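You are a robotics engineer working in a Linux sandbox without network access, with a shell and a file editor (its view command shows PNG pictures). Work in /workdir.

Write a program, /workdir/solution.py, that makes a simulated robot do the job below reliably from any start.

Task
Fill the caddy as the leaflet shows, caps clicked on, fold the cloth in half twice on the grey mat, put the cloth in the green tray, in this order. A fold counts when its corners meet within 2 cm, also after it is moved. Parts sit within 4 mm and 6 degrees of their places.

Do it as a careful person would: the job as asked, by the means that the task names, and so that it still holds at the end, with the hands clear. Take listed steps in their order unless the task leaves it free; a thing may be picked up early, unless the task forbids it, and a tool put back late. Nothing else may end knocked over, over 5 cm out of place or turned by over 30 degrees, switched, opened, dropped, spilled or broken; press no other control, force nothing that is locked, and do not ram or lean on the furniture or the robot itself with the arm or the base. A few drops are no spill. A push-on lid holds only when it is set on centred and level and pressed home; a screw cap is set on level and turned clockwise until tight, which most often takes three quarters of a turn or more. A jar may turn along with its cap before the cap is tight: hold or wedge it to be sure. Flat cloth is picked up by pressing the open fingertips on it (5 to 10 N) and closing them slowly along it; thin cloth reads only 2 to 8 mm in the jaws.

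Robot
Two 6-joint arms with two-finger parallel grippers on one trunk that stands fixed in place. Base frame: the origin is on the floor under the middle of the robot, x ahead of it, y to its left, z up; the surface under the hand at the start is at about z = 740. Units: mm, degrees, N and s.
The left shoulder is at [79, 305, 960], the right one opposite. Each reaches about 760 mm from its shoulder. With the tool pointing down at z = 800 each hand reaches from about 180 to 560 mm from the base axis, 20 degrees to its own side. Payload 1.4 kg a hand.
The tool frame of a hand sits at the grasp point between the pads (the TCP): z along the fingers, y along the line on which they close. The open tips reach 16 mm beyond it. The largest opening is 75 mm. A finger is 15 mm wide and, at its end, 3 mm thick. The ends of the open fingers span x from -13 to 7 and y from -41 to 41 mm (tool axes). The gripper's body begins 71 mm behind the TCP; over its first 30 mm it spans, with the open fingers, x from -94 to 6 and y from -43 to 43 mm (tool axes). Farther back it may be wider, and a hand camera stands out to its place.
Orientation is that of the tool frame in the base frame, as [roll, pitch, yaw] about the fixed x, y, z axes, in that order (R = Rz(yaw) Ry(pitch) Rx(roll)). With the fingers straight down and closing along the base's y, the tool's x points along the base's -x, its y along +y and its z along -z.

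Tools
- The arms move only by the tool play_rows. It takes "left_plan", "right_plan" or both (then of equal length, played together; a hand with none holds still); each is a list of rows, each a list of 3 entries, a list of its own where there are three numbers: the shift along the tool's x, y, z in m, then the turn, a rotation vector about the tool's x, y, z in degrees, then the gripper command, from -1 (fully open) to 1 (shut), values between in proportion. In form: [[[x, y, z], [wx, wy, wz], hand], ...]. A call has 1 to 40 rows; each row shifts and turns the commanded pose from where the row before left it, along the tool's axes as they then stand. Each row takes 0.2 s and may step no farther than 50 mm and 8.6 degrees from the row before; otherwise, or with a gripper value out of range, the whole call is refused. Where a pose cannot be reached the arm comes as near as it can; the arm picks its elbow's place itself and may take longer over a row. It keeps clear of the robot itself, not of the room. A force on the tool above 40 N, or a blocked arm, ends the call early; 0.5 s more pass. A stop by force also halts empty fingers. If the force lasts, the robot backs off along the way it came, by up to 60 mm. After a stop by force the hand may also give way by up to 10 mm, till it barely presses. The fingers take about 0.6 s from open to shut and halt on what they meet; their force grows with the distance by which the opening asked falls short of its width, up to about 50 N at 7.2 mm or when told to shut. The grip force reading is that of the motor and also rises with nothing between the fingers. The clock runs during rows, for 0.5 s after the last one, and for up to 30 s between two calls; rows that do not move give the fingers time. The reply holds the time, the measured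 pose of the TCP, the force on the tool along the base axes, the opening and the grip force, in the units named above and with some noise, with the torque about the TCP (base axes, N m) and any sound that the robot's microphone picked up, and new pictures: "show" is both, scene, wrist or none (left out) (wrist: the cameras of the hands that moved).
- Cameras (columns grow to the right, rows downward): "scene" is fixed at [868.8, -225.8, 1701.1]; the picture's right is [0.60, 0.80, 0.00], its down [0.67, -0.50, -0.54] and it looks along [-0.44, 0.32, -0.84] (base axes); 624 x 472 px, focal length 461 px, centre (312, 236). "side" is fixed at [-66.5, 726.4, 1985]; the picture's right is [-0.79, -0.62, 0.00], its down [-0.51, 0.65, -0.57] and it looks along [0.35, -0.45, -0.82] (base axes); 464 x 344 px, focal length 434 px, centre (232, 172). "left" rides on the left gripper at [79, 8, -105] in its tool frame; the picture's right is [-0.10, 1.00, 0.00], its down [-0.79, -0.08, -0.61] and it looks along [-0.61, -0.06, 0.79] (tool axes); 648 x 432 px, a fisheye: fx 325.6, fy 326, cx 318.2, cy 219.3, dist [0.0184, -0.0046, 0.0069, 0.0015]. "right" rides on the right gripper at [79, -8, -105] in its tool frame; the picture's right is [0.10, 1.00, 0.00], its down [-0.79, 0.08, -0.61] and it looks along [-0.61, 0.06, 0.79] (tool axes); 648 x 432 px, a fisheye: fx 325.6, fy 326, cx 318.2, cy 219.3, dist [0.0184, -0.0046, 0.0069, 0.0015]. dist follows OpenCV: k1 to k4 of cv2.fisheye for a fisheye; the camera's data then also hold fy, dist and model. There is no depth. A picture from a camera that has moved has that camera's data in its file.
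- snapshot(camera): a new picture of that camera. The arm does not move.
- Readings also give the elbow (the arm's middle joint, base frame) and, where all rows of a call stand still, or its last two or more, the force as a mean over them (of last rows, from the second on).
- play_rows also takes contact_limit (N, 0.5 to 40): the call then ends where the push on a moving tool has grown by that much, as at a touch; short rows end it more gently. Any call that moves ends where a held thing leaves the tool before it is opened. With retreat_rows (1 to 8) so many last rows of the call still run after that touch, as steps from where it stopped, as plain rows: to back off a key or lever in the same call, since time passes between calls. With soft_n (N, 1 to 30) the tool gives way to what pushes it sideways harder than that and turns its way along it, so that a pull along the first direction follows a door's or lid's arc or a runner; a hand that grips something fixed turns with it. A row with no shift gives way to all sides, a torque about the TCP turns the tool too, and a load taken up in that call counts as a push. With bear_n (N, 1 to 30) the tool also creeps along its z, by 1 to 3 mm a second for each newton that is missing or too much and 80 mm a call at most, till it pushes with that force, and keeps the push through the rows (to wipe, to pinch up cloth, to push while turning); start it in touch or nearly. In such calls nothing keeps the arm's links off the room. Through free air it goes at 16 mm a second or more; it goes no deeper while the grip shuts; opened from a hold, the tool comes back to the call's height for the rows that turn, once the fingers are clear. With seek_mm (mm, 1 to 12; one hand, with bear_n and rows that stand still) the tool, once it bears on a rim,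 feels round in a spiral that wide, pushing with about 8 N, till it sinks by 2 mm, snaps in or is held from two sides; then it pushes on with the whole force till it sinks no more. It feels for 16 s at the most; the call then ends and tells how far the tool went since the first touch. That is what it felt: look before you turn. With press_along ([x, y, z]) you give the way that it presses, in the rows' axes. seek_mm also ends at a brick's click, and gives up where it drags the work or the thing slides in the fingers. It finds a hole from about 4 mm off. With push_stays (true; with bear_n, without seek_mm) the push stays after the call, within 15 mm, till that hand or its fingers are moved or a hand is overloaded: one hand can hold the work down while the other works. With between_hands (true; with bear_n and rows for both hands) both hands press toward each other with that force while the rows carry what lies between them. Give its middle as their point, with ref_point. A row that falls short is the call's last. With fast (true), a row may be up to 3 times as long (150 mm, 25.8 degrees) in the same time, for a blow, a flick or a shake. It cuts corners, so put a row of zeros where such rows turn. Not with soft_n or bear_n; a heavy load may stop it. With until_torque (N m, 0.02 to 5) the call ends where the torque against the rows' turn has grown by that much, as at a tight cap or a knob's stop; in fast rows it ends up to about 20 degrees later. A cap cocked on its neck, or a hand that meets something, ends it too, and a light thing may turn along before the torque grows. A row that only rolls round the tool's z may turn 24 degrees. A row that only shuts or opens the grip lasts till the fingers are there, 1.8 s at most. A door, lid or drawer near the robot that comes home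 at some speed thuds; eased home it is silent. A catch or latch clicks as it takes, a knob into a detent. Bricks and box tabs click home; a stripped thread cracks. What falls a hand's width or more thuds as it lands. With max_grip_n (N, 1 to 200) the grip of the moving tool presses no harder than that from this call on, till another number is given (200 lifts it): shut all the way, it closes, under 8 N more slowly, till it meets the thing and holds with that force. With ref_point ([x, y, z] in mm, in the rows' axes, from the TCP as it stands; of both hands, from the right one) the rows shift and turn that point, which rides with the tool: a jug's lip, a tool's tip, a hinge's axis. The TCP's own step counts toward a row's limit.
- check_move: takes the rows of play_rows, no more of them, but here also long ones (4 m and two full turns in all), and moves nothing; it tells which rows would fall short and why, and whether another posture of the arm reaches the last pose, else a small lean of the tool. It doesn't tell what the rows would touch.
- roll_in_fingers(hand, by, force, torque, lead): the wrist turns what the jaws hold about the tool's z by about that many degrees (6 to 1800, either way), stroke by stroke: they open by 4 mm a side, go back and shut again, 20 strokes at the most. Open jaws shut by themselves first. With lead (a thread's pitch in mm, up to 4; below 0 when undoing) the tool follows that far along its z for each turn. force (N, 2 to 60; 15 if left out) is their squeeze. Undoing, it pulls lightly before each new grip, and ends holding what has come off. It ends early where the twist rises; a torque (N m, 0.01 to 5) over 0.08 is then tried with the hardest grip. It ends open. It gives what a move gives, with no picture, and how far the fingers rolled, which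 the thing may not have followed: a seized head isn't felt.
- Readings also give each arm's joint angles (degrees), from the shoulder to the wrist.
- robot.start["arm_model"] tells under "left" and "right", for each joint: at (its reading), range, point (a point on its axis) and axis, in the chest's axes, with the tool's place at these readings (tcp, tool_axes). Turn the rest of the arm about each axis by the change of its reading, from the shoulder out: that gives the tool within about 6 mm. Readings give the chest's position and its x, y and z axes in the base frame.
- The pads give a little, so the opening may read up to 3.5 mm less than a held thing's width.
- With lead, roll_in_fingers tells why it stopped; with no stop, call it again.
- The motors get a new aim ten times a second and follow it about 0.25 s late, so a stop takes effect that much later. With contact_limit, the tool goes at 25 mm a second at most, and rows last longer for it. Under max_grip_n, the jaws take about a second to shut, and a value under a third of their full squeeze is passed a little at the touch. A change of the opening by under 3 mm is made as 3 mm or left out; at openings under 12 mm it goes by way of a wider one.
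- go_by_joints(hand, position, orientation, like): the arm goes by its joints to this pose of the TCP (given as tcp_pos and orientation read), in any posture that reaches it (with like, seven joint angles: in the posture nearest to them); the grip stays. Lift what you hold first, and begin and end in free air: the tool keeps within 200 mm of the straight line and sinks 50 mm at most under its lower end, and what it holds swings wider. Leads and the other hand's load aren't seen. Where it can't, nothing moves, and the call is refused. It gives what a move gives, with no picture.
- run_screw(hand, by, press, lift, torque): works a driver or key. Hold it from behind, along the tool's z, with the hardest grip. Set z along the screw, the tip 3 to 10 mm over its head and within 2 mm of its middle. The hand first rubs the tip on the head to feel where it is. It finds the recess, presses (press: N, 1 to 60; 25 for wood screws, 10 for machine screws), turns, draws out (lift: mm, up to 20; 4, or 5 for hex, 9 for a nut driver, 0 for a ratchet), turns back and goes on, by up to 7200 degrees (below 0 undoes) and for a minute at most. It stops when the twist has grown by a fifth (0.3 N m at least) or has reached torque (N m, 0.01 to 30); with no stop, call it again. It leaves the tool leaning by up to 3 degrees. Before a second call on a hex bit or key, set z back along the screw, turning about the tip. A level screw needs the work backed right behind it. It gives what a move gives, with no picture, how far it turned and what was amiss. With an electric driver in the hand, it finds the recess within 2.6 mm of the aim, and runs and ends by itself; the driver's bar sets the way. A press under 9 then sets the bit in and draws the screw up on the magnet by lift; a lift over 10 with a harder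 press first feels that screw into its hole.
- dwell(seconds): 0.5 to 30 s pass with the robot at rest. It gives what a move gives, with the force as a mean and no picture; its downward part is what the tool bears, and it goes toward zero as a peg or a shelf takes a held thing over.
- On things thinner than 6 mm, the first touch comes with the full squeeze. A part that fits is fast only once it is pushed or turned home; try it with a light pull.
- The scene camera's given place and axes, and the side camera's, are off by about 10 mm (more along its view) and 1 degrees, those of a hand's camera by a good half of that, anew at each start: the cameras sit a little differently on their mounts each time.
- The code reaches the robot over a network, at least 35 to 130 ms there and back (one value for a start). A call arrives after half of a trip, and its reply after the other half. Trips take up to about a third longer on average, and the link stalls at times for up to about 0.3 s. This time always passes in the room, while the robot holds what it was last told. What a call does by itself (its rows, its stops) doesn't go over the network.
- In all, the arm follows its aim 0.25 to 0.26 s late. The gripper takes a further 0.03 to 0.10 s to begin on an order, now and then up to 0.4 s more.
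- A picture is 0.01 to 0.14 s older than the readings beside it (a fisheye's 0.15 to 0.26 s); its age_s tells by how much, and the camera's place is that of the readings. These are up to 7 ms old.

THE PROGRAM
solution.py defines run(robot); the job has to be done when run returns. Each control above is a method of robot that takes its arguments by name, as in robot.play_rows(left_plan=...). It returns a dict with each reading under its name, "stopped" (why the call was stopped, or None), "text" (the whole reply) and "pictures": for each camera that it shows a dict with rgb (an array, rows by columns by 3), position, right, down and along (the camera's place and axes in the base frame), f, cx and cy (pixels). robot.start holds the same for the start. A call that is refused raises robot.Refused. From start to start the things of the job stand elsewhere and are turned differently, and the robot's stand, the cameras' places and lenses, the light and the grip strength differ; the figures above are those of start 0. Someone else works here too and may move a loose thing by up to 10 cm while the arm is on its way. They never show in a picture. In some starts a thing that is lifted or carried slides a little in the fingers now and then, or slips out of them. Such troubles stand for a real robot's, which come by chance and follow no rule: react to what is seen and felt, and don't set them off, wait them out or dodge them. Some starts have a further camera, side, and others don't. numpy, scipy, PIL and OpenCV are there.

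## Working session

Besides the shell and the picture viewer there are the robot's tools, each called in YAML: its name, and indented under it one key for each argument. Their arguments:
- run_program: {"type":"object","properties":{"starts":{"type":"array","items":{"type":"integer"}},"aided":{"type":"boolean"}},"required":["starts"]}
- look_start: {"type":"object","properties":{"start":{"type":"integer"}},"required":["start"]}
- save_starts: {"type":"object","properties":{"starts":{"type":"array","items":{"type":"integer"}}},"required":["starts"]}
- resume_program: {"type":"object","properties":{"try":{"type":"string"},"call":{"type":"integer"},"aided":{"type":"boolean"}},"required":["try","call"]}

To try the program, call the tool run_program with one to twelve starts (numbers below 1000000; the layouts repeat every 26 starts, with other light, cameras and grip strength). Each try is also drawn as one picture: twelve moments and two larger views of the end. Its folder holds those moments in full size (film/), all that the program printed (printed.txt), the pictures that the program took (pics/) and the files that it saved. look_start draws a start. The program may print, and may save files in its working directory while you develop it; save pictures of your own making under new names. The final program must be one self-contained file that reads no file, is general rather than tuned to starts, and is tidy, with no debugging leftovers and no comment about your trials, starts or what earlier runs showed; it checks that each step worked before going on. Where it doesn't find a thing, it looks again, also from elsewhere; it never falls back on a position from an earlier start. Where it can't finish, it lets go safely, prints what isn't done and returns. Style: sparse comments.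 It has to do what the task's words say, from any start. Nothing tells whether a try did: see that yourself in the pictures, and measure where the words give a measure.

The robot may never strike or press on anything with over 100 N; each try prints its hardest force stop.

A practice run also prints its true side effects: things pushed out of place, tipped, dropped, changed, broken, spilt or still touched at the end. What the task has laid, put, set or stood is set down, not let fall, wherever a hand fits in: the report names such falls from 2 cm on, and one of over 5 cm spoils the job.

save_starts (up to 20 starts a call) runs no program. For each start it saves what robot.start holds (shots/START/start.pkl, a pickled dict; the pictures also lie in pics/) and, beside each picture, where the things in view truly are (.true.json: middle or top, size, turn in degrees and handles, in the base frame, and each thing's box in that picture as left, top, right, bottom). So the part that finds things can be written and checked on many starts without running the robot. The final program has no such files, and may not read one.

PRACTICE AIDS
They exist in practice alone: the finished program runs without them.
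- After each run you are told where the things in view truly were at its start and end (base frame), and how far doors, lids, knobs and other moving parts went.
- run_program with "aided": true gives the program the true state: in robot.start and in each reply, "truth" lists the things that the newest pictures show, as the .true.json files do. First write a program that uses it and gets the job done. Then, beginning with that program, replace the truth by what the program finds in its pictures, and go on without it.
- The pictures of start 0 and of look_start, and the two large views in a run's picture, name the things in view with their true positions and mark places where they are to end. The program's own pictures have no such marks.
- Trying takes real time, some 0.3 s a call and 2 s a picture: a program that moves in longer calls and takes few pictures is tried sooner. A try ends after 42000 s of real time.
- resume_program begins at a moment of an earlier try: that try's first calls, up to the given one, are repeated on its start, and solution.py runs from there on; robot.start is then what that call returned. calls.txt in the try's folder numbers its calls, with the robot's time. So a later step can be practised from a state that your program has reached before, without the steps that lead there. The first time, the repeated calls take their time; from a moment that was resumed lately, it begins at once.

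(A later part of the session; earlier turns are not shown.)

View /workdir/tmp/a.png

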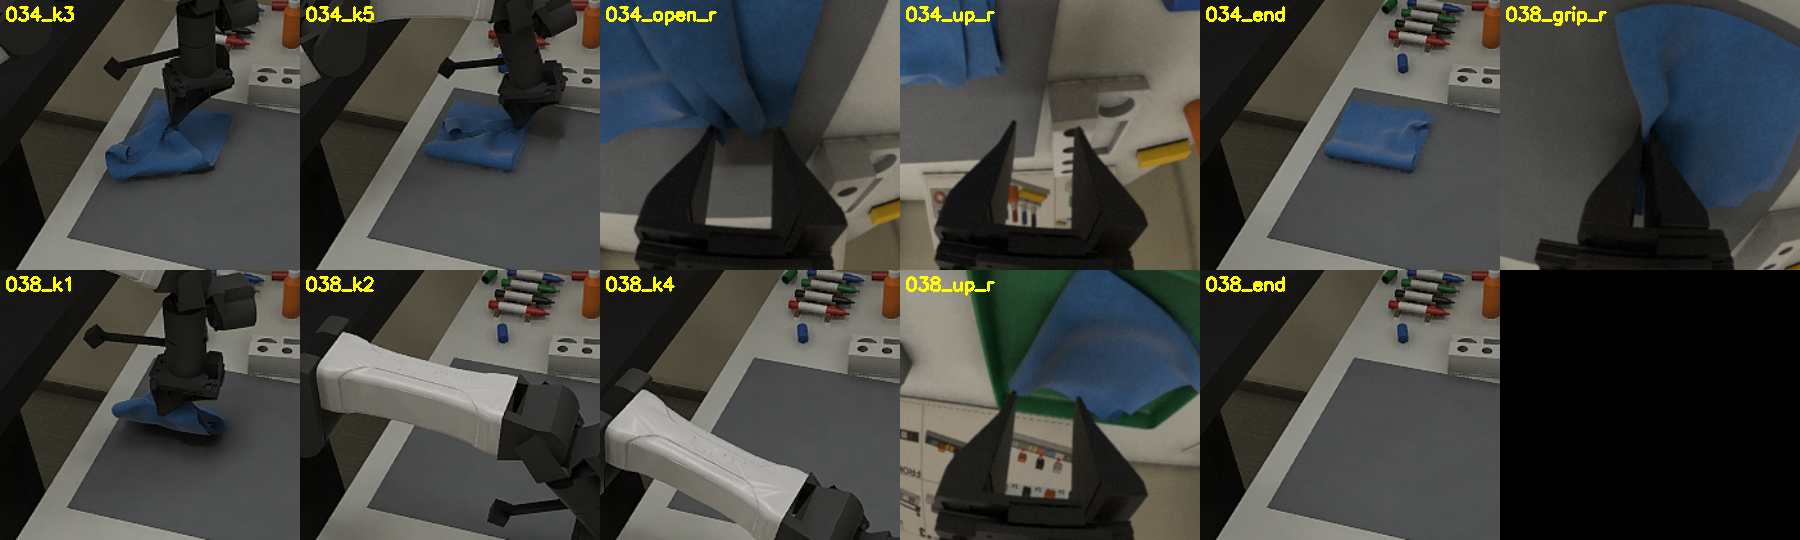

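```bash
cd /workdir && python3 -m pip list 2>/dev/null | head -40; which gcc g++ cc clang rustc; nproc; free -g | head -2; python3 t31.py 2>/dev/null | head -30
```

```text
2
               total        used        free      shared  buff/cache   available
Mem:               3           0           3           0           0           3
 0 mat 484   45 cloth -38 -10 yaw   8 tray 589 -276 (105 -321) yaw  -2 caddy nearest  116 170  lay dist R 569 L 507
 1 mat 584 -255 cloth  30  -0 yaw  12 tray 654 -588 ( 70 -333) yaw   6 caddy nearest   21 273  lay dist R 502 L 794
 2 mat 484   -5 cloth -12 -32 yaw   7 tray 602 -321 (118 -316) yaw -13 caddy nearest  130 195  lay dist R 533 L 540
 3 mat 484   -5 cloth -10 -26 yaw  12 tray 680 -327 (196 -322) yaw   0 caddy nearest   -8 190  lay dist R 533 L 540
 4 mat 484   45 cloth  28   8 yaw   8 tray 662 -274 (178 -319) yaw   2 caddy nearest  138 202  lay dist R 569 L 507
 5 mat 434 -105 cloth -18  12 yaw   8 tray 625 -400 (191 -295) yaw   5 caddy nearest  132 171  lay dist R 430 L 584
 6 mat 434   -5 cloth -24   9 yaw   8 tray 505 -336 ( 71 -331) yaw  -5 caddy nearest  158 230  lay dist R 498 L 506
 7 mat 484  -55 cloth  16 -22 yaw   7 tray 533 -362 ( 49 -307) yaw   7 caddy nearest  163 203  lay dist R 501 L 576
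 8 mat 484   45 cloth  25   2 yaw  -1 tray 582 -289 ( 98 -334) yaw   1 caddy nearest  -20 228  lay dist R 569 L 507
 9 mat 484   -5 cloth -25 -11 yaw   2 tray 659 -333 (175 -328) yaw  -9 caddy nearest  105 224  lay dist R 533 L 540
10 mat 484   -5 cloth  34   2 yaw   9 tray 676 -319 (192 -314) yaw  14 caddy nearest    6 207  lay dist R 533 L 540
11 mat 484   -5 cloth -26   5 yaw   1 tray 663 -322 (179 -317) yaw  -7 caddy nearest    5 215  lay dist R 533 L 540
12 mat 534   95 cloth   0  -2 yaw   8 tray 695 -223 (161 -318) yaw -17 caddy nearest  121 208  lay dist R 639 L 518
13 mat 484   45 cloth -13 -34 yaw   7 tray 588 -255 (104 -300) yaw  -1 caddy nearest    5 215  lay dist R 569 L 507
14 mat 484  -55 cloth  36 -25 yaw   3 tray 715 -398 (231 -343) yaw  -2 caddy nearest   -6 259  lay dist R 501 L 576
15 mat 484  -55 cloth -34 -34 yaw   6 tray 641 -386 (157 -331) yaw   1 caddy nearest   70 169  lay dist R 501 L 576
16 mat 434 -105 cloth  30  -5 yaw  13 tray 643 -401 (209 -296) yaw  13 caddy nearest  -23 224  lay dist R 430 L 584
17 mat 484  -55 cloth  38 -15 yaw  14 tray 549 -382 ( 65 -327) yaw   4 caddy nearest  101 197  lay dist R 501 L 576
18 mat 584   -5 cloth   0  -2 yaw   8 tray 759 -339 (175 -334) yaw  -6 caddy nearest   19 208  lay dist R 610 L 616
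19 mat 484   -5 cloth  24 -22 yaw  15 tray 647 -322 (163 -317) yaw   8 caddy nearest   43 267  lay dist R 533 L 540
20 mat 434  -55 cloth -37 -12 yaw  13 tray 592 -380 (158 -325) yaw -12 caddy nearest    2 216  lay dist R 463 L 544
21 mat 484  -55 cloth  40 -27 yaw   7 tray 708 -372 (224 -317) yaw   4 caddy nearest   83 221  lay dist R 501 L 576
22 mat 534 -105 cloth  48  18 yaw   9 tray 609 -443 ( 75 -338) yaw  -1 caddy nearest    5 215  lay dist R 513 L 647
23 mat 484 -105 cloth -44 -17 yaw   8 tray 595 -416 (111 -311) yaw  -8 caddy nearest  104 198  lay dist R 471 L 614
24 mat 434 -105 cloth  47 -26 yaw   6 tray 644 -424 (210 -319) yaw -15 caddy nearest   88 217  lay dist R 430 L 584
25 mat 484  -55 cloth   2  29 yaw   9 tray 612 -365 (128 -310) yaw   4 caddy nearest   92 199  lay dist R 501 L 576which: no gcc in (/usr/local/sbin:/usr/local/bin:/usr/sbin:/usr/bin:/sbin:/bin)
which: no g++ in (/usr/local/sbin:/usr/local/bin:/usr/sbin:/usr/bin:/sbin:/bin)
which: no cc in (/usr/local/sbin:/usr/local/bin:/usr/sbin:/usr/bin:/sbin:/bin)
which: no clang in (/usr/local/sbin:/usr/local/bin:/usr/sbin:/usr/bin:/sbin:/bin)
which: no rustc in (/usr/local/sbin:/usr/local/bin:/usr/sbin:/usr/bin:/sbin:/bin)
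```

```bash
cd /workdir && cat > dev/cl14.py <<'E'
def mis(b, tag):
    b.robot.snapshot(camera='scene'); C = b.corners(); t = b.robot.truth['cloth']
    log('%-6s' % tag, ' '.join('%4.0f,%4.0f,%3.0f |' % tuple(c) for c in C[:3] - C[3]), 'top %.0f' % (t['top_z'] - MAT), 'spread %.0f' % max(norm(p - q) for p, q in combinations(C, 2)))
def run(robot):
    robot = Rec(robot); b = restore(Lab2, robot); b.snaps = 0
    try:
        P = {**dict(cv=12, h=25, width=30, pitch=0, force=8, lean=8, peel=1., low=12, over=0, comb=0, endlean=0), **variant(eval(open('/workdir/tmp/variants').read()))}; h = P['h']; log(P)
        b.setup(); C = b.corners(); a = b.right
        A = level(C[[1, 2]].mean(0)); B = level(C[[0, 3]].mean(0)); u = unit(B - A); v = -np.cross(UP, u)
        A = A + u * min((C[[1, 2]] - A) @ u); R = aim(bearing(v), P['pitch'])
        scoop2(b, a, A - v * P['cv'], u, R, h, force=P['force'], lean=P['lean'], mode='one'); mis(b, 'grip'); end = B - v * P['cv'] - (h - P['over']) * u; k = P['peel']
        peel = np.array([(-230, -16, 25, 20), (-160, -90, 55, 60), (-115, -110, 60, 60), (-60, -80, 50, 45), (-15, -25, 30, 15), (0, 0, P['low'], 0)], float)
        arc = np.array([(-235, 0, 40, 0), (-180, 0, 95, 0), (-125, 0, 115, 0), (-65, 0, 85, 0), (-20, 0, 40, 0), (0, 0, P['low'], 0)], float)
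        for i, (du, dv, up, yaw) in enumerate(k * peel + (1 - k) * arc):
            R = tipped(aim(bearing(v) + yaw, P['pitch']), heading(bearing(u) + yaw), -P['endlean'] * max(i - 2, 0) / 3)
            b.carry({a: b.reach(a, end + du * u + dv * v + up * UP, R, u)})
            if i in (2, 5): b.shot('k%d' % i)
        mis(b, 'laid'); log('tip', b.tip(a) - b.corners()[3], b.tilt, a.opening)
        b.grip([a], P['width']); mis(b, 'open')
        b.carry({a: a.tool().shifted(P['comb'] * u + 10 * UP)}); b.carry({a: a.tool().shifted(45 * UP)}); mis(b, 'up')
        b.park(a); b.shot('end'); checkpoint(b, 'fold2')
    except Exception: print(traceback.format_exc()[-300:])
E
echo 0 > tmp/variant; echo "[dict(),dict(cv=70,peel=0)]" > tmp/variants; python3 build.py cl cm sc cl14
```

```text
(no output)
```

resume_program:
  try: "017_start3"
  call: 110
  aided: true

```text
start 3: the program ran to its end; ended at 254 s after 26 calls; force stops 0; side effects: none; picture: runs/055_start3/film.png
truly, at the start (base frame, mm): marker caddy middle [557.0, 248.0, 763.0], turned -171.0 degrees; black marker middle [373.0, 397.0, 755.0], turned -90.0 degrees; blue marker middle [373.0, 485.0, 755.0], turned -90.0 degrees; red marker middle [373.0, 355.0, 755.0], turned -90.0 degrees; green marker middle [373.0, 441.0, 755.0], turned -90.0 degrees; board eraser middle [669.0, 444.0, 755.0], turned 115.0 degrees; board spray bottle middle [512.0, 400.0, 798.0], turned -144.0 degrees; black marker cap middle [531.0, 483.0, 750.0], turned 92.0 degrees; blue marker cap middle [363.0, 272.0, 750.0], turned -70.0 degrees; red marker cap middle [464.0, 522.0, 750.0], turned -166.0 degrees; green marker cap middle [273.0, 469.0, 750.0], turned 80.0 degrees; cloth middle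 [473.0, -29.0, 744.0], its own corners [[293.0, 92.0, 743.0], [351.0, -208.0, 743.0], [652.0, -145.0, 743.0], [598.0, 139.0, 743.0]], 99% lying open; grey mat top [484.0, -5.0, 742.0], turned -90.0 degrees; tray top [680.0, -327.0, 744.0], turned -90.0 degrees
truly, at the end (base frame, mm): marker caddy middle [557.0, 248.0, 763.0], turned -171.0 degrees; black marker middle [373.0, 397.0, 755.0], turned -90.0 degrees; blue marker middle [373.0, 485.0, 755.0], turned -90.0 degrees; red marker middle [373.0, 355.0, 755.0], turned -90.0 degrees; green marker middle [373.0, 441.0, 755.0], turned -90.0 degrees; board eraser middle [669.0, 444.0, 755.0], turned 115.0 degrees; board spray bottle middle [512.0, 400.0, 798.0], turned -144.0 degrees; black marker cap middle [531.0, 483.0, 750.0], turned 92.0 degrees; blue marker cap middle [363.0, 272.0, 750.0], turned -70.0 degrees; red marker cap middle [464.0, 522.0, 750.0], turned -166.0 degrees; green marker cap middle [273.0, 469.0, 750.0], turned 80.0 degrees; cloth middle [401.0, 35.0, 749.0], its own corners [[458.0, 140.0, 745.0], [441.0, 131.0, 759.0], [488.0, -119.0, 744.0], [461.0, 148.0, 743.0]], 37% lying open; grey mat top [484.0, -5.0, 742.0], turned -90.0 degrees; tray top [680.0, -327.0, 744.0], turned -90.0 degrees
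```

resume_program:
  try: "017_start3"
  call: 110
  aided: true

```text
start 3: the program ran to its end; ended at 247 s after 26 calls; force stops 0; side effects: none; picture: runs/056_start3/film.png
truly, at the start (base frame, mm): marker caddy middle [557.0, 248.0, 763.0], turned -171.0 degrees; black marker middle [373.0, 397.0, 755.0], turned -90.0 degrees; blue marker middle [373.0, 485.0, 755.0], turned -90.0 degrees; red marker middle [373.0, 355.0, 755.0], turned -90.0 degrees; green marker middle [373.0, 441.0, 755.0], turned -90.0 degrees; board eraser middle [669.0, 444.0, 755.0], turned 115.0 degrees; board spray bottle middle [512.0, 400.0, 798.0], turned -144.0 degrees; black marker cap middle [531.0, 483.0, 750.0], turned 92.0 degrees; blue marker cap middle [363.0, 272.0, 750.0], turned -70.0 degrees; red marker cap middle [464.0, 522.0, 750.0], turned -166.0 degrees; green marker cap middle [273.0, 469.0, 750.0], turned 80.0 degrees; cloth middle [473.0, -29.0, 744.0], its own corners [[293.0, 92.0, 743.0], [351.0, -208.0, 743.0], [652.0, -145.0, 743.0], [598.0, 139.0, 743.0]], 99% lying open; grey mat top [484.0, -5.0, 742.0], turned -90.0 degrees; tray top [680.0, -327.0, 744.0], turned -90.0 degrees
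truly, at the end (base frame, mm): marker caddy middle [557.0, 248.0, 763.0], turned -171.0 degrees; black marker middle [373.0, 397.0, 755.0], turned -90.0 degrees; blue marker middle [373.0, 485.0, 755.0], turned -90.0 degrees; red marker middle [373.0, 355.0, 755.0], turned -90.0 degrees; green marker middle [373.0, 441.0, 755.0], turned -90.0 degrees; board eraser middle [669.0, 444.0, 755.0], turned 115.0 degrees; board spray bottle middle [512.0, 400.0, 798.0], turned -144.0 degrees; black marker cap middle [531.0, 483.0, 750.0], turned 92.0 degrees; blue marker cap middle [363.0, 272.0, 750.0], turned -70.0 degrees; red marker cap middle [464.0, 522.0, 750.0], turned -166.0 degrees; green marker cap middle [273.0, 469.0, 750.0], turned 80.0 degrees; cloth middle [398.0, 44.0, 750.0], its own corners [[457.0, 137.0, 745.0], [391.0, 65.0, 771.0], [490.0, -63.0, 743.0], [461.0, 148.0, 743.0]], 33% lying open; grey mat top [484.0, -5.0, 742.0], turned -90.0 degrees; tray top [680.0, -327.0, 744.0], turned -90.0 degrees
```

```bash
cd /workdir && ./cm.sh 055 056 | grep -v "^k[0-9]\|^end\|^check\|^{"
```

```text
VARIANT 0
   ['-9/740.9 27/745.6', '17/742.7 19/742.8']  opening 1.4 1.4
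grip     -4,  -9,  2 |   -9,-293, 16 |    6,-303,  0 | top 17 spread 303
laid     -3,  -8,  2 |  -19, -30, 23 |   27,-267,  0 | top 41 spread 268
tip [-18.3 -29.2   9. ] ((6), (-18)) 1.4
open     -3,  -8,  2 |  -20, -17, 17 |   27,-267,  1 | top 41 spread 268
SLACK [(-2.190197170654603)]
up       -3,  -8,  2 |  -20, -17, 16 |   27,-267,  1 | top 41 spread 268
VARIANT 1
   ['-9/741.5 27/746.1', '23/747.3 25/747.5']  opening 1.7 1.7
grip     -5, -11,  2 |   -4,-307,  3 |    6,-308,  0 | top 28 spread 308
laid     -4, -11,  2 |  -58, -69, 37 |   29,-211,  0 | top 41 spread 213
tip [-71.4 -30.1   9.5] ((3), (-9)) 1.7
open     -4, -11,  2 |  -54, -80, 30 |   29,-211,  0 | top 40 spread 213
up       -4, -11,  2 |  -70, -83, 28 |   29,-211,  0 | top 40 spread 213
```

View /workdir/tmp/a.png

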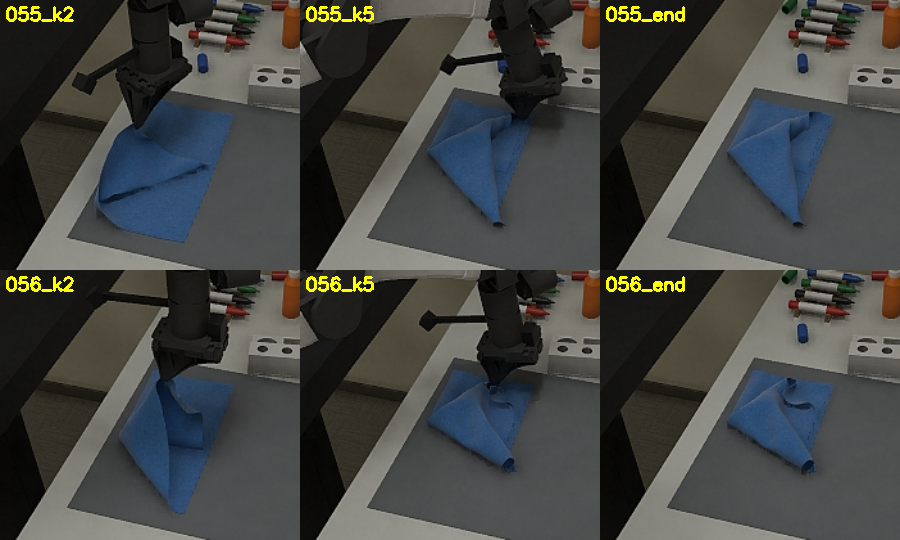

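```bash
cd /workdir; ls runs/029*/ runs/042*/ | grep png | tr '\n' ' '; python3 t32.py 029 | tail -8; python3 - <<'E'
import glob,cv2
from mont import mont
F=sorted(glob.glob('runs/029_*/[sv]_*.png'),key=lambda f:f.split('/')[-1][2:])[-5:]+sorted(glob.glob('runs/042_*/g_*.png'))[::2]+glob.glob('runs/042_*/s_*.png')
ims=[cv2.resize(cv2.imread(f)[110:270,150:328],(356,320)) if '/s_' in f else cv2.resize(cv2.imread(f)[0:400,100:544],(356,320)) for f in F]
mont(ims,5,'tmp/a.png',1,[f[5:8]+f.split('/')[-1][5:-4] for f in F])
E
```

```text
film.png s_124_apex.png s_127_laid.png s_134_end.png v_122_lift_r.png v_129_open_r.png v_132_up_r.png film.png g_139_a_-90_50.png g_142_a_0_55.png g_145_a_-45_50.png g_148_a_-90_80.png g_164_b_-90_50.png g_167_b_0_55.png g_170_b_-45_50.png g_173_b_-90_80.png s_175_end.png 029 0 c3 [461. 148. 743.]   -9,  -6,  2 |    0,-304,  4 |    6,-308,  0 | 757.0 0.52
029 118 c3 [461. 148. 743.]   -8,  -8,  2 |  -15,-306, 18 |  -11,-308,  0 | 766.0 0.5
029 119 c3 [461. 148. 743.]   -8,  -8,  2 |  -21,-293, 23 |  -19,-292, 18 | 768.0 0.48
029 121 c3 [461. 148. 743.]   -8,  -8,  2 |  -16,-261, 54 |  -13,-250, 52 | 799.0 0.44
029 123 c3 [461. 148. 743.]   -8,  -8,  2 |  -17,-187,119 |   -8,-160,101 | 864.0 0.32
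029 125 c3 [461. 148. 743.]   -8,  -8,  2 |  -17,-133, 80 |   -8,-106, 64 | 826.0 0.29
029 126 c3 [461. 148. 743.]   -7,  -7,  2 |  -21, -79, 45 |   -9, -56, 24 | 788.0 0.27
029 128 c3 [461. 148. 743.]   -7,  -7,  2 |   -7, -10, 14 |   -6, -45,  5 | 774.0 0.27
```

View /workdir/tmp/a.png

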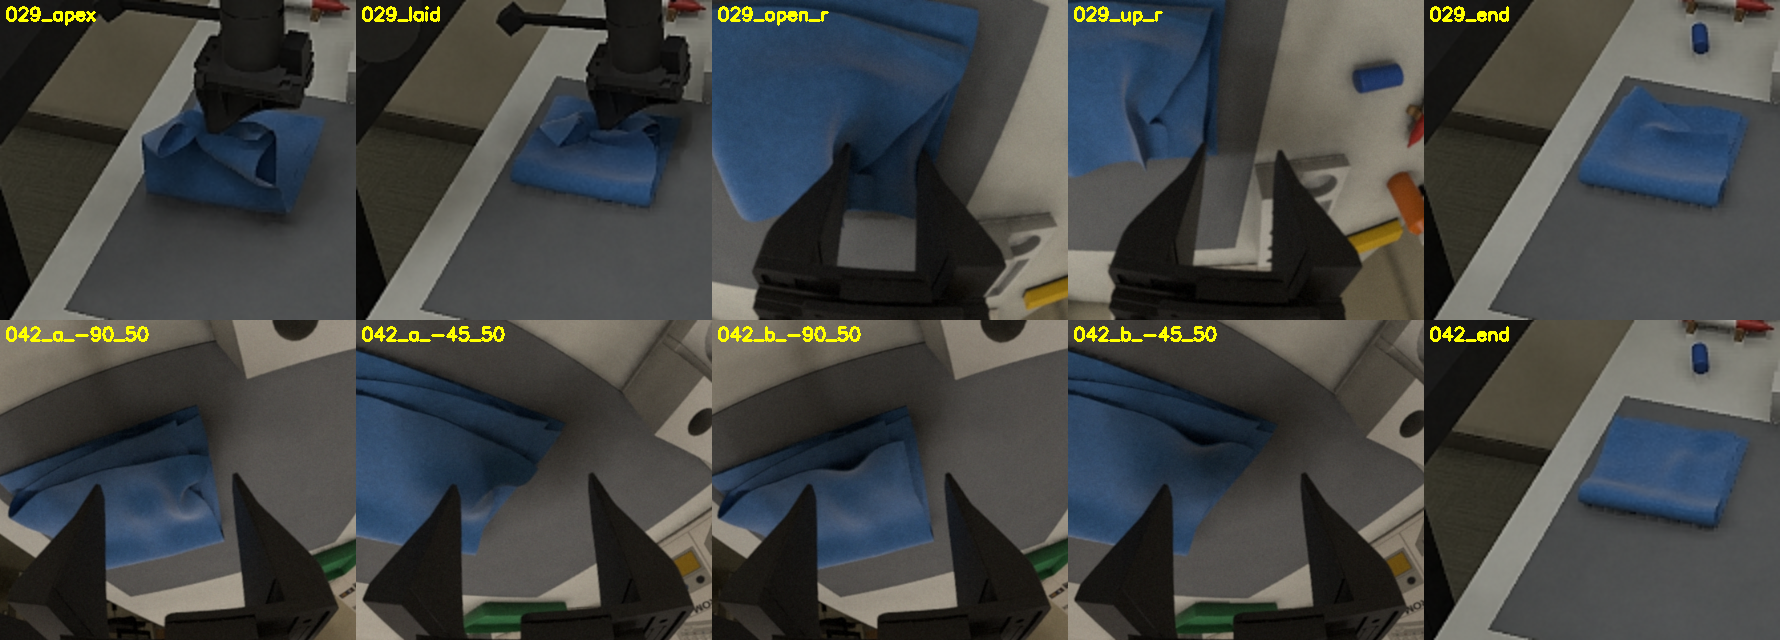

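```bash
cd /workdir && sed -n 1,95p src/j_hands.py; sed -n 95,150p src/k_caddy.py; cat build.py off.py
```

```text
SIGHT = unit([-.3, 0, .95])
SQUEEZE = {MARKER: 30, CAP: 30, BOTTLE: 20, ERASER: 25, CADDY: 40}
TIPPED = 12.
END_FOR_END = Pose(CAP_LENGTH * UP, rot(1, 180))
ON_TABLE, IN_CADDY = [6, 6, 1, .4, .4, 6], [1.5, 1.5, 1.5, 1.5, 1.5, 1]
GRIPPED, SLID = [1.5, .7, .6, .5, .8, .5], [4, .7, 2, 1, 5, 1]


class Hands(Planner):
    """Finds, takes and puts down rigid things."""

    def gaze(self, spot, distance=220., skip=(), along_=None, arms=None, near=None, unlike=()):
        """A picture of a spot: from above, or at a slant along a given direction; and not like earlier views."""
        draw = lambda low, high: self.chance.uniform(low, high, 4000)
        for farthest, arm in product((1.7, 2.4), arms or self.arms):
            R = aim(draw(-130, 130), draw(-40, 65), draw(-40, 40))
            rays, far = R @ SIGHT, draw(farthest / 2, farthest)
            eyes = spot - (distance * far)[:, None] * rays
            q = arm.joints(Pose(eyes - R @ arm.mount.p, R))
            angle = 5 * (1 + rays[:, 2]) if along_ is None else 8 * np.abs(np.abs(rays @ along_) - .75)
            cost = (norm((q - arm.q) * EFFORT) / 70 if near is None else norm((q - near) * EFFORT) / 15) + 2 * far + angle
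            cost += sum(8 * np.maximum(1 - norm(rays - unit(spot - view.pose.p)) / .7, 0) for view in unlike)
            good = np.nonzero((slack(q) > 5) & (rays[:, 2] < -.45) & (q[:, 1] > -30))[0]
            good = good[np.argsort(cost[good])][:250]
            if len(good):
                self.park(self.other(arm))
                good = good[gap(self.obstacles(arm) + self.other(arm).solids(), arm.balls(q[good], OPEN, arm.load())) > 22]
                sights = spot - rays[good, None] * np.arange(25., 300, 5)[:, None]
                cost[good] += 4 * (gap(self.scenery(skip), np.dstack([sights, np.zeros(sights.shape[:2])])) < 15)
            if len(good):
                self.travel(arm, q[good[cost[good].argmin()]])
                if not arm.held:
                    arm.grip = -1.
                return self.look(arm)
        raise Stuck('no camera can be brought to look there')

    def blockers(self, thing, view):
        held = view.arm.held
        return self.scenery([thing]) + ([solid.at(view.tool * view.arm.hold) for solid in held.shape.solids] if held else [])

    def alike(self, thing):
        return [solid for other in self.markers + self.caps if other is not thing and other.colour == thing.colour for solid in other.solids()]

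    def refit(self, thing, view, reaches=(14, 8, 4, 2), least=.5, hidden_counts=False):
        """Corrects the pose of a thing from a picture; tells whether it was seen there."""
        spread = IN_CADDY if thing.base else ON_TABLE
        pose, score = fit(thing.shape, thing.pose, [view], spread, reaches, self.blockers(thing, view), about=thing.middle())
        self.note('refit', thing, pose, score)  # dev
        if score > least:
            self.shift(thing, pose)
        return score > least or hidden_counts and score < 0

    def inspect(self, thing, unlike=()):
        return self.gaze(thing.middle(), 200., [thing], thing.pose.R[:, 2] if thing.shape is CAP else None, unlike=unlike)

    def find(self, thing):
        """Looks at a thing where it was last seen; failing that, ever wider around."""
        views, last = [], thing.pose and thing.middle()
        for _ in range(3 * bool(thing.pose)):
            views.append(self.inspect(thing, views))
            if self.refit(thing, views[-1], least=.6):
                return views[-1]
            self.locate(thing, views)
        sweeps = [(self.left, self.on_mat(0, 330), 8, 200), (self.left, self.on_mat(0, 100), 8, 200), (self.right, self.on_mat(0, -250), 8, 200)]
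        for sweep in [(view.arm, last, 5, 90) for view in views[:1]] + sweeps[::-1 if thing is self.tray else 1]:
            if self.locate(thing, self.tour(*sweep)) and self.refit(thing, view := self.inspect(thing)):
                return view
        raise Lost(f'the {thing.name} was not found')

    def facing(self, cap, view):
        """Above zero where the cap's pose starts at its open end, which looks dark."""
        eye = cap.pose.inv().carry(view.pose.p[None])[0]
        end = CAP_LENGTH * (eye[2] > CAP_LENGTH / 2)
        level = lambda points: sample(view.colour, view.pixels(cap.pose.carry(np.array(points, float)))).max(1) + .005
        centre = np.percentile(level(np.concatenate([circle(0, 0, end, radius, 8) for radius in (1.5, 3.5, 5.5)])), 15)
        ring, side = np.median(level(circle(0, 0, end, 8.8))), np.median(level([[*(10 * unit(eye[:2])), z] for z in range(8, 33, 6)]))
        log('   cap end %.2f ring %.2f side %.2f' % (centre, ring, side)); self.crop(view, cap.middle(), 'end')  # dev
        plain = np.clip(abs(unit(eye - end * UP)[2]) * 4 - 1, 0, 1)
        return plain * np.clip(np.log(centre / np.sqrt(ring * side) / .53), -.7, .7) * (1 if end else -1)

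    def face_cap(self, cap, view):
        views, vote = [view], self.facing(cap, view)
        while abs(vote) < .3 and len(views) < 3:
            views.append(self.inspect(cap, views))
            vote += self.facing(cap, views[-1]) if self.refit(cap, views[-1]) else 0
        if vote < 0:
            cap.pose = cap.pose * END_FOR_END

    def relax(self, arm):
        self.play({arm: np.linspace(arm.order, arm.q, 4)[1:]})
        arm.lead[:] = 0

    def take(self, thing, stance):
        arm, planned = stance.arm, thing.pose
        self.park(self.other(arm))
    def sits(self, thing, view):
        """Tells whether a picture shows a thing in its seat."""
        seat = self.seat(thing).poses()[0]
        seat = seat * flat(0, 0, 0, 180 * (thing.pose.R[:, 0] @ seat.R[:, 0] < 0))
        pose, score = fit(thing.shape, seat, [view], [3, 3, 3, 3, 3, 3], (10, 6, 3, 2), self.blockers(thing, view), about=thing.middle())
        miss, tilt = (pose * Pose(thing.shape.middle)).p - (seat * Pose(thing.shape.middle)).p, np.degrees(norm(pose.R[:2, 2]))
        self.note('seated? %s tilt %.1f' % (miss, tilt), thing, pose, score)  # dev
        return score > .45 and norm(miss) < 4.5 and tilt < 4.5 and (thing.fast or miss[2] < 0)

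    def seated(self, thing):
        views = []
        for _ in range(3):
            views.append(self.gaze(thing.middle(), 190., [thing], UP, unlike=views))
            self.crop(views[-1], thing.middle(), 'check')  # dev
            if not self.refit(self.caddy, views[-1], least=.4, hidden_counts=True):
                self.find(self.caddy)
            elif self.sits(thing, views[-1]):
                return True
        return False

    def place(self, thing):
        for attempt in range(9):
            log(thing.name, attempt, self.robot.n)  # dev
            try:
                if thing.base and self.seated(thing):
                    return
                if any(arm.held for arm in self.arms):
                    raise Stuck('a hand is not free')
                self.spot(thing)
                goal = self.seat(thing)
                stance, seat = self.plan(thing, goal)
                log('   take', self.desc(stance), 'cost %.0f' % self.plan_cost, seat is goal)  # dev
                self.take(thing, stance)
                self.put(stance.arm, seat)
            except Stuck as trouble:
                log('   STUCK', trouble, self.robot.n)  # dev
                thing.failures += 1 + 2 * isinstance(trouble, Lost)
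                self.rescue()
                if thing.failures > 5:
                    break
        raise Stuck(f'the {thing.name} is not in its place')

    def fill(self):
        self.find(self.caddy)
        self.bring(self.caddy, self.better_stand)
        for thing in self.caps + [self.eraser, self.bottle]:
            self.bring(thing, lambda: self.clearing_ahead(thing))
        for thing in self.sequence():
            self.place(thing)
            self.mark(thing.name)  # dev
        view = self.gaze(self.caddy.middle() + 40 * UP, 230., [self.caddy], UP)
        self.crop(view, self.caddy.middle(), 'all')  # dev
        self.refit(self.caddy, view, least=.4)
        for thing in self.caps + [self.eraser, self.bottle]:
            if not self.sits(thing, view):
                self.place(thing)
import sys,glob
parts=[open(f).read().strip('\n') for f in sorted(glob.glob('/workdir/src/[a-z]_*.py'))]
def join(parts): return '\n\n\n'.join(parts)+'\n'
open('/workdir/lib.py','w').write(join(parts+[open('/workdir/dev/rec.py').read()]))
if len(sys.argv)>1 and sys.argv[1]=='final': open('/workdir/solution.py','w').write(''.join(l for l in join(parts).splitlines(True) if not l.rstrip().endswith('# dev')))
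elif len(sys.argv)>1: open('/workdir/solution.py','w').write(join(parts+[open('/workdir/dev/'+f+'.py').read() for f in ['rec']+sys.argv[1:]]))
from lib import *
import pickle,glob,sys,time
from mont import mont
import camlib
np.set_printoptions(precision=2,suppress=True,linewidth=170)
def load(f):
    f=open(f,'rb');L=[]
    while True:
        try:L.append(pickle.load(f))
        except EOFError:return L
def start_of(d):
    st=load(d+'/log.pkl')[0][3]
    for p in st['pictures'].values(): p['rgb']=cv2.imdecode(p['png'],1)
    return st
def survey(d,side,sel=slice(None)):
    arm=Arm(side,start_of(d));V=[]
    for s,q,o,rgb in pickle.load(open(d+'/survey.pkl','rb'))[0]:
        if s==side: arm.q,arm.opening=q,o;V.append(View(arm,rgb))
    return arm,V[sel]
def cal(s,side='left'): return pickle.load(open(f'tmp/cal_{s}_{side}.pkl','rb'))
def to_world(mat,T):
    m=T['grey mat']['top'];return mat*flat(m[0],m[1],MAT).inv()
def bench(run,tag='cal',cls=None):
    f=sorted(glob.glob(f'/workdir/runs/{run}/ck_*_{tag}_*.pkl'),key=lambda f:int(f.split('ck_')[1].split('_')[0]))[-1]
    cls=cls or globals().get('Job') or Survey
    b=cls.__new__(cls);b.__dict__.update(undump(f));return b
def ortho(views,x0,x1,y0,y1,step,z=742):
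    g=Map(x0,x1,y0,y1,step);L=g.layers(views,z)
    im=np.stack([consensus(L[...,k]) for k in (2,1,0)],-1)
    return np.ascontiguousarray(np.uint8(np.clip(im[::-1,::-1]*220,0,255))),lambda p:(int((y1-p[1])/step),int((x1-p[0])/step))
def replay(run,b,call):
    """puts the bench in its state at a look of a run; returns the view"""
    d=f'/workdir/runs/{run}';L=[(n,r) for n,name,kw,r in load(d+'/log.pkl') if name!='start' and r['pictures']]
    side=[c for n,r in L if n==call for c in r['pictures']][0];k=[n for n,r in L if side in r['pictures']].index(call)
    f=sorted(glob.glob(f'{d}/pics/*_{side}.png'),key=lambda f:int(f.split('/')[-1].split('_')[0]));f=f[len(f)-sum(side in r['pictures'] for n,r in L)+k]
    arm=getattr(b,side);arm.read(dict(L)[call])
    if glob.glob(d+'/states.pkl'):
        n,_,A,T,b.true_cloth=[s for s in load(d+'/states.pkl') if s[0]==call][0];by={t.name:t for t in b.things}
        for a,(q,o,held,hold) in zip(b.arms,A): a.q,a.opening,a.held,a.hold=q,o,by.get(held),hold and Pose(*hold)
        for name,(p,R,base) in T.items(): by[name].pose,by[name].base=Pose(p,R),by.get(base)
    return View(arm,cv2.imread(f)[...,::-1].copy())
```

```bash
cd /workdir && cat > src/l_pinch.py <<'E'
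LAYER = 3.5
LEANS = range(-30, 61, 3)


def fingertip(R):
    """The lowest point of the shut fingers, in the tool's axes."""
    return np.multiply.outer(np.clip(R[..., 2, 0] / .1, -1, 1), [-6.25, 0, 0]) + [.75, 0, 16]


def level(spot, z=MAT):
    return np.r_[spot[:2], z]


def cloth_corner(views, rough, one, other, z, radius=40.):
    """Where the cloth's edges that face the two directions meet near a spot; None if that is out of sight."""
    grid = Map(rough[0] - 2 * radius, rough[0] + 2 * radius, rough[1] - 2 * radius, rough[1] + 2 * radius, 1.)
    layers = tint(grid.layers(views, z), 'cloth')
    blue = cv2.morphologyEx(np.uint8(cv2.GaussianBlur(np.float32(consensus(layers)), (0, 0), .8) > .5), cv2.MORPH_OPEN, np.ones((3, 3), np.uint8))
    _, labels, stats, _ = cv2.connectedComponentsWithStats(blue)
    if stats[1:, 4].max(initial=0) < 500:
        return None
    points = grid.spots(z)[labels == 1 + stats[1:, 4].argmax()]
    tip = points[(points @ (one + other)).argmax()]
    near = points[norm(points - tip) < 20] - tip
    corner = tip + one * np.percentile(near @ one, 99.5) + other * np.percentile(near @ other, 99.5)
    unseen = np.isnan(layers).all(0)[norm(grid.xy - corner[:2]) < 5]
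    return None if unseen.any() or norm((corner - rough)[:2]) > radius else level(corner)


def blueness(view, spots):
    """The share of the spots in sight that have the cloth's colour."""
    seen = view.sees(spots)
    return float(np.sum(tint(sample(view.colour, view.pixels(spots)), 'cloth') * seen) / max(seen.sum(), 1))


class Pincher(Filler):
    """Picks up, carries and smooths cloth."""

    def tip(self, arm):
        tool = arm.tool()
        return tool.p + tool.R @ fingertip(tool.R)

    def ground(self, spot):
        return MAT if np.abs(self.mat.inv().carry(spot[None])[0, :2]).max() < MAT_HALF + 2 else TABLE

    def posture(self, arm, spot, way, facing, leans=LEANS, lean=0., pitch=0., width=40., also=()):
        """A pose that brings the fingertips to a spot, closing along the way, tilted as little as reach and room allow.

        The same axes must also serve at the given shifts from the spot. Returns the pose, its lean and its pitch."""
        tilts = np.array(list(product(leans, range(-39, 52, 3))), float)
        R = turn(-tilts[:, :1] * np.cross(UP, way)) @ aim(bearing(way) + 90 * facing, tilts[:, 1])
        tools = Pose(spot - (R @ fingertip(R)[..., None])[..., 0], R)
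        cost = (tilts[:, 0] - lean) ** 2 + .4 * (tilts[:, 1] - pitch) ** 2
        for shift in [0 * UP, *also]:
            q = arm.joints(tools.shifted(shift))
            cost[slack(q) < 4] = np.inf
            good = np.nonzero(np.isfinite(cost))[0]
            if len(good):
                balls = arm.balls(q[good], width)
                height = np.where(balls[..., 3] > 0, balls[..., 2] - balls[..., 3] - MAT - 15, np.inf).min(-1)
                room = np.minimum(gap(self.obstacles(arm)[1:], balls, 15), height + 5)
                cost[good] += np.where(room > 4, 3 * (15 - room) ** 2, np.inf)
        if np.isinf(cost.min()):
            raise Stuck('the cloth is out of reach')
        return tools[cost.argmin()], *tilts[cost.argmin()]

    def carry(self, vias, step=15.):
        """Takes each arm straight from pose to pose, all in step."""
        paths, last = {arm: [] for arm in vias}, {arm: arm.tool() for arm in vias}
        for goals in zip(*vias.values()):
            n = int(max(max(norm(goal.p - last[arm].p) / step, norm(turn_of(last[arm].R.T @ goal.R)) / 5) for arm, goal in zip(vias, goals))) + 1
            for arm, goal in zip(vias, goals):
                path = arm.joints(last[arm].toward(goal, np.arange(n + 1) / n))
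                paths[arm] += list((path if slack(path).min() > -3 else np.linspace(path[0], path[-1], n + 1))[1:])
                last[arm] = goal
        self.follow({arm: np.array(path) for arm, path in paths.items()})

    def touch(self, arm, tool, force):
        """Lowers the fingertips to a pose and presses with them."""
        point = fingertip(tool.R)
        self.glide(arm, tool.shifted(12 * UP))
        self.settle(arm, tool.p + tool.R @ point + 10 * UP, point, 1.2)
        self.nudge(arm, -10 * UP, point, free=False)
        self.play({arm: np.linspace(arm.order, self.bearing_on(arm, force, point), 4)[1:]})

    def sideways(self, arm, shift):
        """The change of the motor orders that shifts the fingertips a little."""
        return np.r_[np.linalg.solve(arm.levers(fingertip(arm.tool().R))[:, :3], shift), 0, 0, 0]

    def astride(self, arm, edge, way, facing, depth, layers, pitch=0., out=10.):
        """The pose with one fingertip outside an edge, and the other on the cloth."""
        outer, inner = self.ground(edge - out * way), self.ground(edge + depth * way) + 1.5 * layers
        spot = level(edge + way * (depth - out) / 2, (outer + inner) / 2)
        return self.posture(arm, spot, way, facing, [np.degrees((inner - outer) / (depth + out))], 0, pitch, depth + out, [40 * UP, way * (depth + out) / 2])[0]

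    def hover(self, arm, tool, width):
        self.travel(arm, arm.joints(tool.shifted(40 * UP)))
        return View(arm, self.grip([arm], width, 5, max_grip_n=200, show='wrist')['pictures'][arm.side]['rgb'])

    def scoop(self, arm, tool, way, force=8.):
        """The inner finger holds the cloth down while the outer one sweeps the edge up against it."""
        self.touch(arm, tool, 2 * way - force * UP)
        self.fingers(arm, way)  # dev
        with suppress(Slipped):
            self.play({arm: [arm.order + self.sideways(arm, way * arm.opening / 2)]}, [1.])
        self.fingers(arm, way)  # dev
        self.relax(arm)
        return arm.opening > .9

    def smooth(self, arm, tool, way, force=5.):
        """Presses the fingertips on the cloth and spreads them: one stays, the other strokes the top layer flat."""
        self.hover(arm, tool, 6)
        self.touch(arm, tool, -force * UP)
        t = np.arange(5) / 4
        for width in (24, 48, 72):
            orders = self.bearing_on(arm, 2 * way - force * UP, fingertip(tool.R)) + np.outer(t, self.sideways(arm, way * (width - arm.opening) / 2))
            self.play({arm: orders}, arm.grip + t * (jaw(width) - arm.grip))
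        self.relax(arm)
        self.glide(arm, arm.tool().shifted(40 * UP))
E
cat > src/m_cloth.py <<'E'
INSET, SHALLOW, DEEP = 10., 20., 45.
STAGGER = 7.
PEEL = [(-192, -10, 25, 20), (-135, -72, 48, 60), (-100, -88, 52, 60), (-52, -58, 45, 45), (-14, -18, 30, 15), (0, 0, 14, 0)]


class Folder(Pincher):
    """Folds the cloth and puts it into the tray."""

    def outline(self, spot, z, distance=300., arms=None):
        views = []
        for _ in range(2):
            views.append(self.gaze(spot, distance, arms=arms, unlike=views))
        x, y, _ = spot
        return cloth_outline(views, Map(x - 300, x + 300, y - 300, y + 300, 2), z), views

    def quad(self, spot, z, distance=300.):
        """The corners of the cloth as it lies: near left, near right, far right, far left."""
        corners = corners_of(self.outline(spot, z, distance)[0])
        return np.array([level(corner) for corner in np.roll(corners, -np.argmax(corners @ [-1, 1]), 0)])

    def fold_once(self):
        """Both hands take the near corners, draw the cloth to the near part of the mat and lay them on the far ones."""
        quad = self.quad(self.mat.p, MAT + 2)
        self.tell('flat', quad)  # dev
        left = unit(quad[0] - quad[1])
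        ahead, side, self.size = np.cross(left, UP), {self.left: 1, self.right: -1}, norm(quad[0] - quad[1])
        corners = dict(zip(self.arms, quad))
        for arm in self.arms:
            for attempt in range(4):
                depth, outward = SHALLOW + 4 * attempt, side[arm] * left
                place = lambda: self.astride(arm, corners[arm] - INSET * outward, ahead, -side[arm], depth, 1, 8)
                view = self.hover(arm, place(), depth + 10)
                seen = cloth_corner([view], corners[arm], -ahead, outward, MAT + 1)
                self.tell('near ' + arm.side, seen, view)  # dev
                corners[arm] = corners[arm] if seen is None else seen
                if self.scoop(arm, place(), ahead):
                    break
                self.glide(arm, arm.tool().shifted(30 * UP))
            else:
                raise Stuck('a corner of the cloth could not be picked up')
        span = norm(corners[self.left] - corners[self.right]) - 2 * INSET - 2
        self.carry({arm: [arm.tool().shifted(40 * UP + 20 * ahead)] for arm in self.arms})
        ahead, left = self.mat.R[:, 0], self.mat.R[:, 1]
        far = self.on_mat(np.clip(440 - self.mat.p[0], -28, 0), np.clip(-.2 * self.mat.p[1] - 20, -25, 25))
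        pose = lambda arm, spot, lean=0: self.posture(arm, spot, ahead, -side[arm], lean=lean, pitch=8)[0]
        self.carry({arm: [pose(arm, far - 200 * ahead + 185 * UP + side[arm] * left * span / 2)] for arm in self.arms})
        self.tell('dragged')  # dev
        corners = {arm: far + side[arm] * left * self.size / 2 for arm in self.arms}
        for back, up, radius in ((150, 130, 70), (80, 62, 25), (9, 7, 25)):
            for arm in self.arms:
                view = self.look(arm)
                seen = cloth_corner([view], corners[arm], ahead, side[arm] * left, MAT + 1, radius)
                self.tell('far ' + arm.side, seen, view)  # dev
                corners[arm] = corners[arm] if seen is None else seen
            left = unit(corners[self.left] - corners[self.right])
            ahead = np.cross(left, UP)
            goals = {arm: corners[arm] + (STAGGER - side[arm] * (INSET - 1)) * left - back * ahead + up * UP for arm in self.arms}
            self.carry({arm: [pose(arm, goals[arm])] for arm in self.arms})
        for arm in self.arms:
            self.settle(arm, goals[arm], fingertip(arm.tool().R), 1.5, 2)
        self.tell('laid')  # dev
        self.grip(self.arms, 30)
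        self.carry({arm: [arm.tool().shifted(45 * UP)] for arm in self.arms})
        self.tell('fold1')  # dev

    def fold_again(self):
        """One hand peels the right end over: first toward the crease, which flips the end, then out to the far left corners."""
        quad = self.quad(self.on_mat(-90, 0), MAT + 4, 260)
        self.tell('strip', quad)  # dev
        left = unit(quad[3] - quad[2])
        ahead = np.cross(left, UP)

        def plan(arm):
            start = self.astride(arm, quad[2] - 14 * ahead, left, -1, DEEP, 2)
            end = quad[3] - (14 - K('dx', 5)) * ahead - (DEEP - K('dy', 3)) * left
            vias = [self.posture(arm, end + du * left + dv * ahead + up * UP, rot(2, yaw) @ left, -1, lean=K('lean', 0) * (du > -20), width=10)
                    for du, dv, up, yaw in PEEL + [(20, 0, 14, 0), (60, 0, 22, 0), (60, 0, 60, 0)]]
            return start, [via[0] for via in vias], sum(max(via[1], 0) ** 2 + .2 * via[2] ** 2 for via in vias[5:8]) + 1500 * (1 + start.R[2, 2])

        costs = {}
        for arm in self.arms:
            with suppress(Stuck):
                costs[arm] = plan(arm)[2]
        if not costs:
            raise Stuck('the cloth is out of reach')
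        arm = min(costs, key=costs.get)
        log('fold 2 by', arm.side, list(costs.values()))  # dev
        for k, sign in ((3, 1), (2, -1)):
            view = self.gaze(quad[k], 170., arms=[arm]) if sign > 0 else self.hover(arm, plan(arm)[0], DEEP + 10)
            seen = cloth_corner([view], quad[k], ahead, sign * left, MAT + 3)
            self.tell('end %d' % k, seen, view)  # dev
            quad[k] = quad[k] if seen is None else seen
        start, vias, _ = plan(arm)
        self.scoop(arm, start, left)
        view = self.look(arm)
        self.tell('scooped %.2f' % blueness(view, quad[2] + np.array([a * left - b * ahead + UP for a in (3, 8, 13) for b in (4, 12, 20, 28)])), None, view)  # dev
        self.carry({arm: vias[:6]})
        self.settle(arm, vias[5].p + vias[5].R @ fingertip(vias[5].R), fingertip(vias[5].R), 1.5, 2)
        self.tell('laid')  # dev
        t = np.arange(1, 6) / 5
        self.play({arm: arm.orders(arm.joints(arm.tool().toward(vias[6], t)))}, 1 + t * (jaw(40) - 1))
        self.carry({arm: vias[7:]}, 10)
        self.tell('combed', None, self.look(arm))  # dev
        self.iron(quad[3], ahead, left)

    def iron(self, corner, ahead, left):
        options = []
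        for arm, facing in product(self.arms, (-1, 1)):
            with suppress(Stuck):
                spot = corner - K('back', 85) * left - 16 * ahead + 4 * UP
                tool, _, pitch = self.posture(arm, spot, left, facing, [0], width=72, also=[40 * UP, 36 * left, 36 * left + 40 * UP])
                options.append((abs(pitch) + norm(arm.joints(tool) - arm.q) / 20, arm, tool))
        if options:
            _, arm, tool = min(options, key=lambda option: option[0])
            self.park(self.other(arm))
            self.smooth(arm, tool, left)
            self.tell('ironed by ' + arm.side, None, self.look(arm))  # dev
E
cat > dev/cdbg.py <<'E'
def _corners(self):
    T = self.robot.truth
    if 'cloth' not in T or 'grey mat' not in T: return None
    m = T['grey mat']['top']; C = (self.mat * flat(m[0], m[1], MAT).inv()).carry(np.array(T['cloth']['own_corners'], float))
    if not hasattr(self, 'c0'): self.c0 = int(np.argmax(C[:, 1] - C[:, 0]))
    return np.roll(C, -self.c0, 0)
def _tell(self, tag, seen=None, view=None):
    C = _corners(self); s = ''
    if view is not None: cv2.imwrite('v_%03d_%s.jpg' % (self.robot.n, tag.replace(' ', '-')), view.rgb[..., ::-1])
    if C is None: return log(tag, self.robot.n, seen)
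    f = lambda c: '%4.0f,%4.0f,%3.0f|' % tuple(c); t = self.robot.truth['cloth']
    if seen is not None: s = 'err ' + ' '.join('%.1f,%.1f' % tuple((p - C[norm(C - p).argmin()])[:2]) for p in np.atleast_2d(seen))
    elif view is not None and tag[:3] in ('nea', 'far', 'end'): s = 'UNSEEN'
    two = norm(C[0] - C[1]) < 150
    log('%-12s %3d c3 %s' % (tag, self.robot.n, f(self.mat.inv().carry(C[3:])[0])), f(C[0] - C[3]), *((f(C[1] - C[3]), f(C[2] - C[3]), 'SPREAD %.0f' % max(norm(p - q) for p, q in combinations(C, 2))) if two else (f(C[1] - C[2]), '%.0f %.0f' % (norm(C[0] - C[1]), norm(C[2] - C[3])))),
        'top %.0f' % (t['top_z'] - MAT), '%.1f %.1f' % (self.left.opening, self.right.opening), s)
def _fingers(self, arm, way):
    T = arm.tool(); f = T.carry(fingertip(T.R) + np.array([[0, 1, 0], [0, -1, 0]]) * arm.opening / 2); f = f[np.argsort(f @ way)]
    if arm.opening > 15: self._f0 = f
    else: log('     pinch', arm.side, 'tilt %.0f z %.1f %.1f -> %.1f inner slid %.1f opening %.1f' % (np.degrees(np.arccos(-T.R[2, 2])), *(self._f0[:, 2] - MAT), f[0, 2] - MAT, (f[1] - self._f0[1]) @ way, arm.opening))
Motion.tell, Motion.fingers, Motion.corners = _tell, _fingers, _corners
_K = {}
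def K(name, default): return _K.get(name, default)
def pick_variant():
    V = eval(open('/workdir/tmp/variants').read()); f = '/workdir/tmp/variant'; k = int(open(f).read()); open(f, 'w').write(str(k + 1)); _K.update(V[k % len(V)]); log('VARIANT', _K)
E
cat > dev/cgo.py <<'E'
def run(robot):
    robot = Rec(robot); t0 = time.time()
    try:
        pick_variant()
        if robot.start['clock'] > 1: b = restore(Folder, robot); b.__dict__.setdefault('snaps', 0)
        else: b = Folder(robot); b.calibrate(); checkpoint(b, 'cal')
        if not b.things: b.furnish()
        b.fixtures[0] = box(-2000, 2000, -2000, 2000, 0, TABLE + 22); b.shot('start'); stage = getattr(b, 'stage', 0)
        for k, name in enumerate(K('steps', ['fold_once', 'fold_again'])):
            if k < stage: continue
            getattr(b, name)(); b.park(b.left); b.park(b.right); b.shot(name); b.stage = k + 1; checkpoint(b, name.replace('_', '-'))
    except Exception: print(traceback.format_exc()[-300:]); log(traceback.format_exc())
    print('calls', robot.n, 'real %.0f' % (time.time() - t0))
E
echo "[dict()]" > tmp/variants; cat mock.py
```

```text
# mock.py RUN CALL : smoke-tests solution.py on a kinematic stand-in (pictures are stale)
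import sys,os,pickle,json,shutil,importlib.util,numpy as np,camlib
from off import load,start_of,inverse,slack,pose_of,turn,Rotation,SHOULDER
run,call=sys.argv[1],int(sys.argv[2]);s=int(run.split('start')[1])
st0=camlib.start(s);last=[r for n,name,kw,r in load(f'runs/{run}/log.pkl') if n<=call and 'left_tcp_pos' in r][-1];T=list(camlib.truth(s).values())
class Mock:
    class Refused(Exception):pass
    def __init__(m): m.s=dict(last);m.s['pictures']=st0['pictures'];m.start=dict(m.s);m.n=0
    def snapshot(m,camera): return dict(pictures=st0['pictures'],truth=T,text='')
    def check_move(m,**k): return dict(text='every row is in reach',stopped=None)
    def play_rows(m,left_plan=None,right_plan=None,**k):
        for side,plan in(('left',left_plan),('right',right_plan)):
            if plan is None: continue
            assert 1<=len(plan)<=40;p,R=pose_of(m.s,side)
            for d,w,g in plan:
                assert np.linalg.norm(d)<=.05 and np.linalg.norm(w)<=8.6 and abs(g)<=1,(d,w,g)
                p=p+R@d*1000;R=R@turn(w)
            q=inverse(side,p,R);z=-1 if side=='left' else 1
            m.s.update({side+'_tcp_pos':p.tolist(),side+'_orientation':Rotation.from_matrix(R).as_euler('xyz',degrees=True).tolist(),side+'_grip_width':max(2,(1-g)*37.5),side+'_joint angles':[z*q[0],q[1],0,q[2],q[3],90-z*q[4],z*q[5]]})
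        m.s['clock']+=1;return dict(m.s,stopped=None,text='',truth=T)
v=open('tmp/variant').read();os.makedirs('tmp/mock',exist_ok=True);os.chdir('tmp/mock')
import runpy;runpy.run_path('/workdir/solution.py')['run'](Mock());open('/workdir/tmp/variant','w').write(v);print(open('out.txt').read()[-int(sys.argv[3]) if len(sys.argv)>3 else -300:])
```

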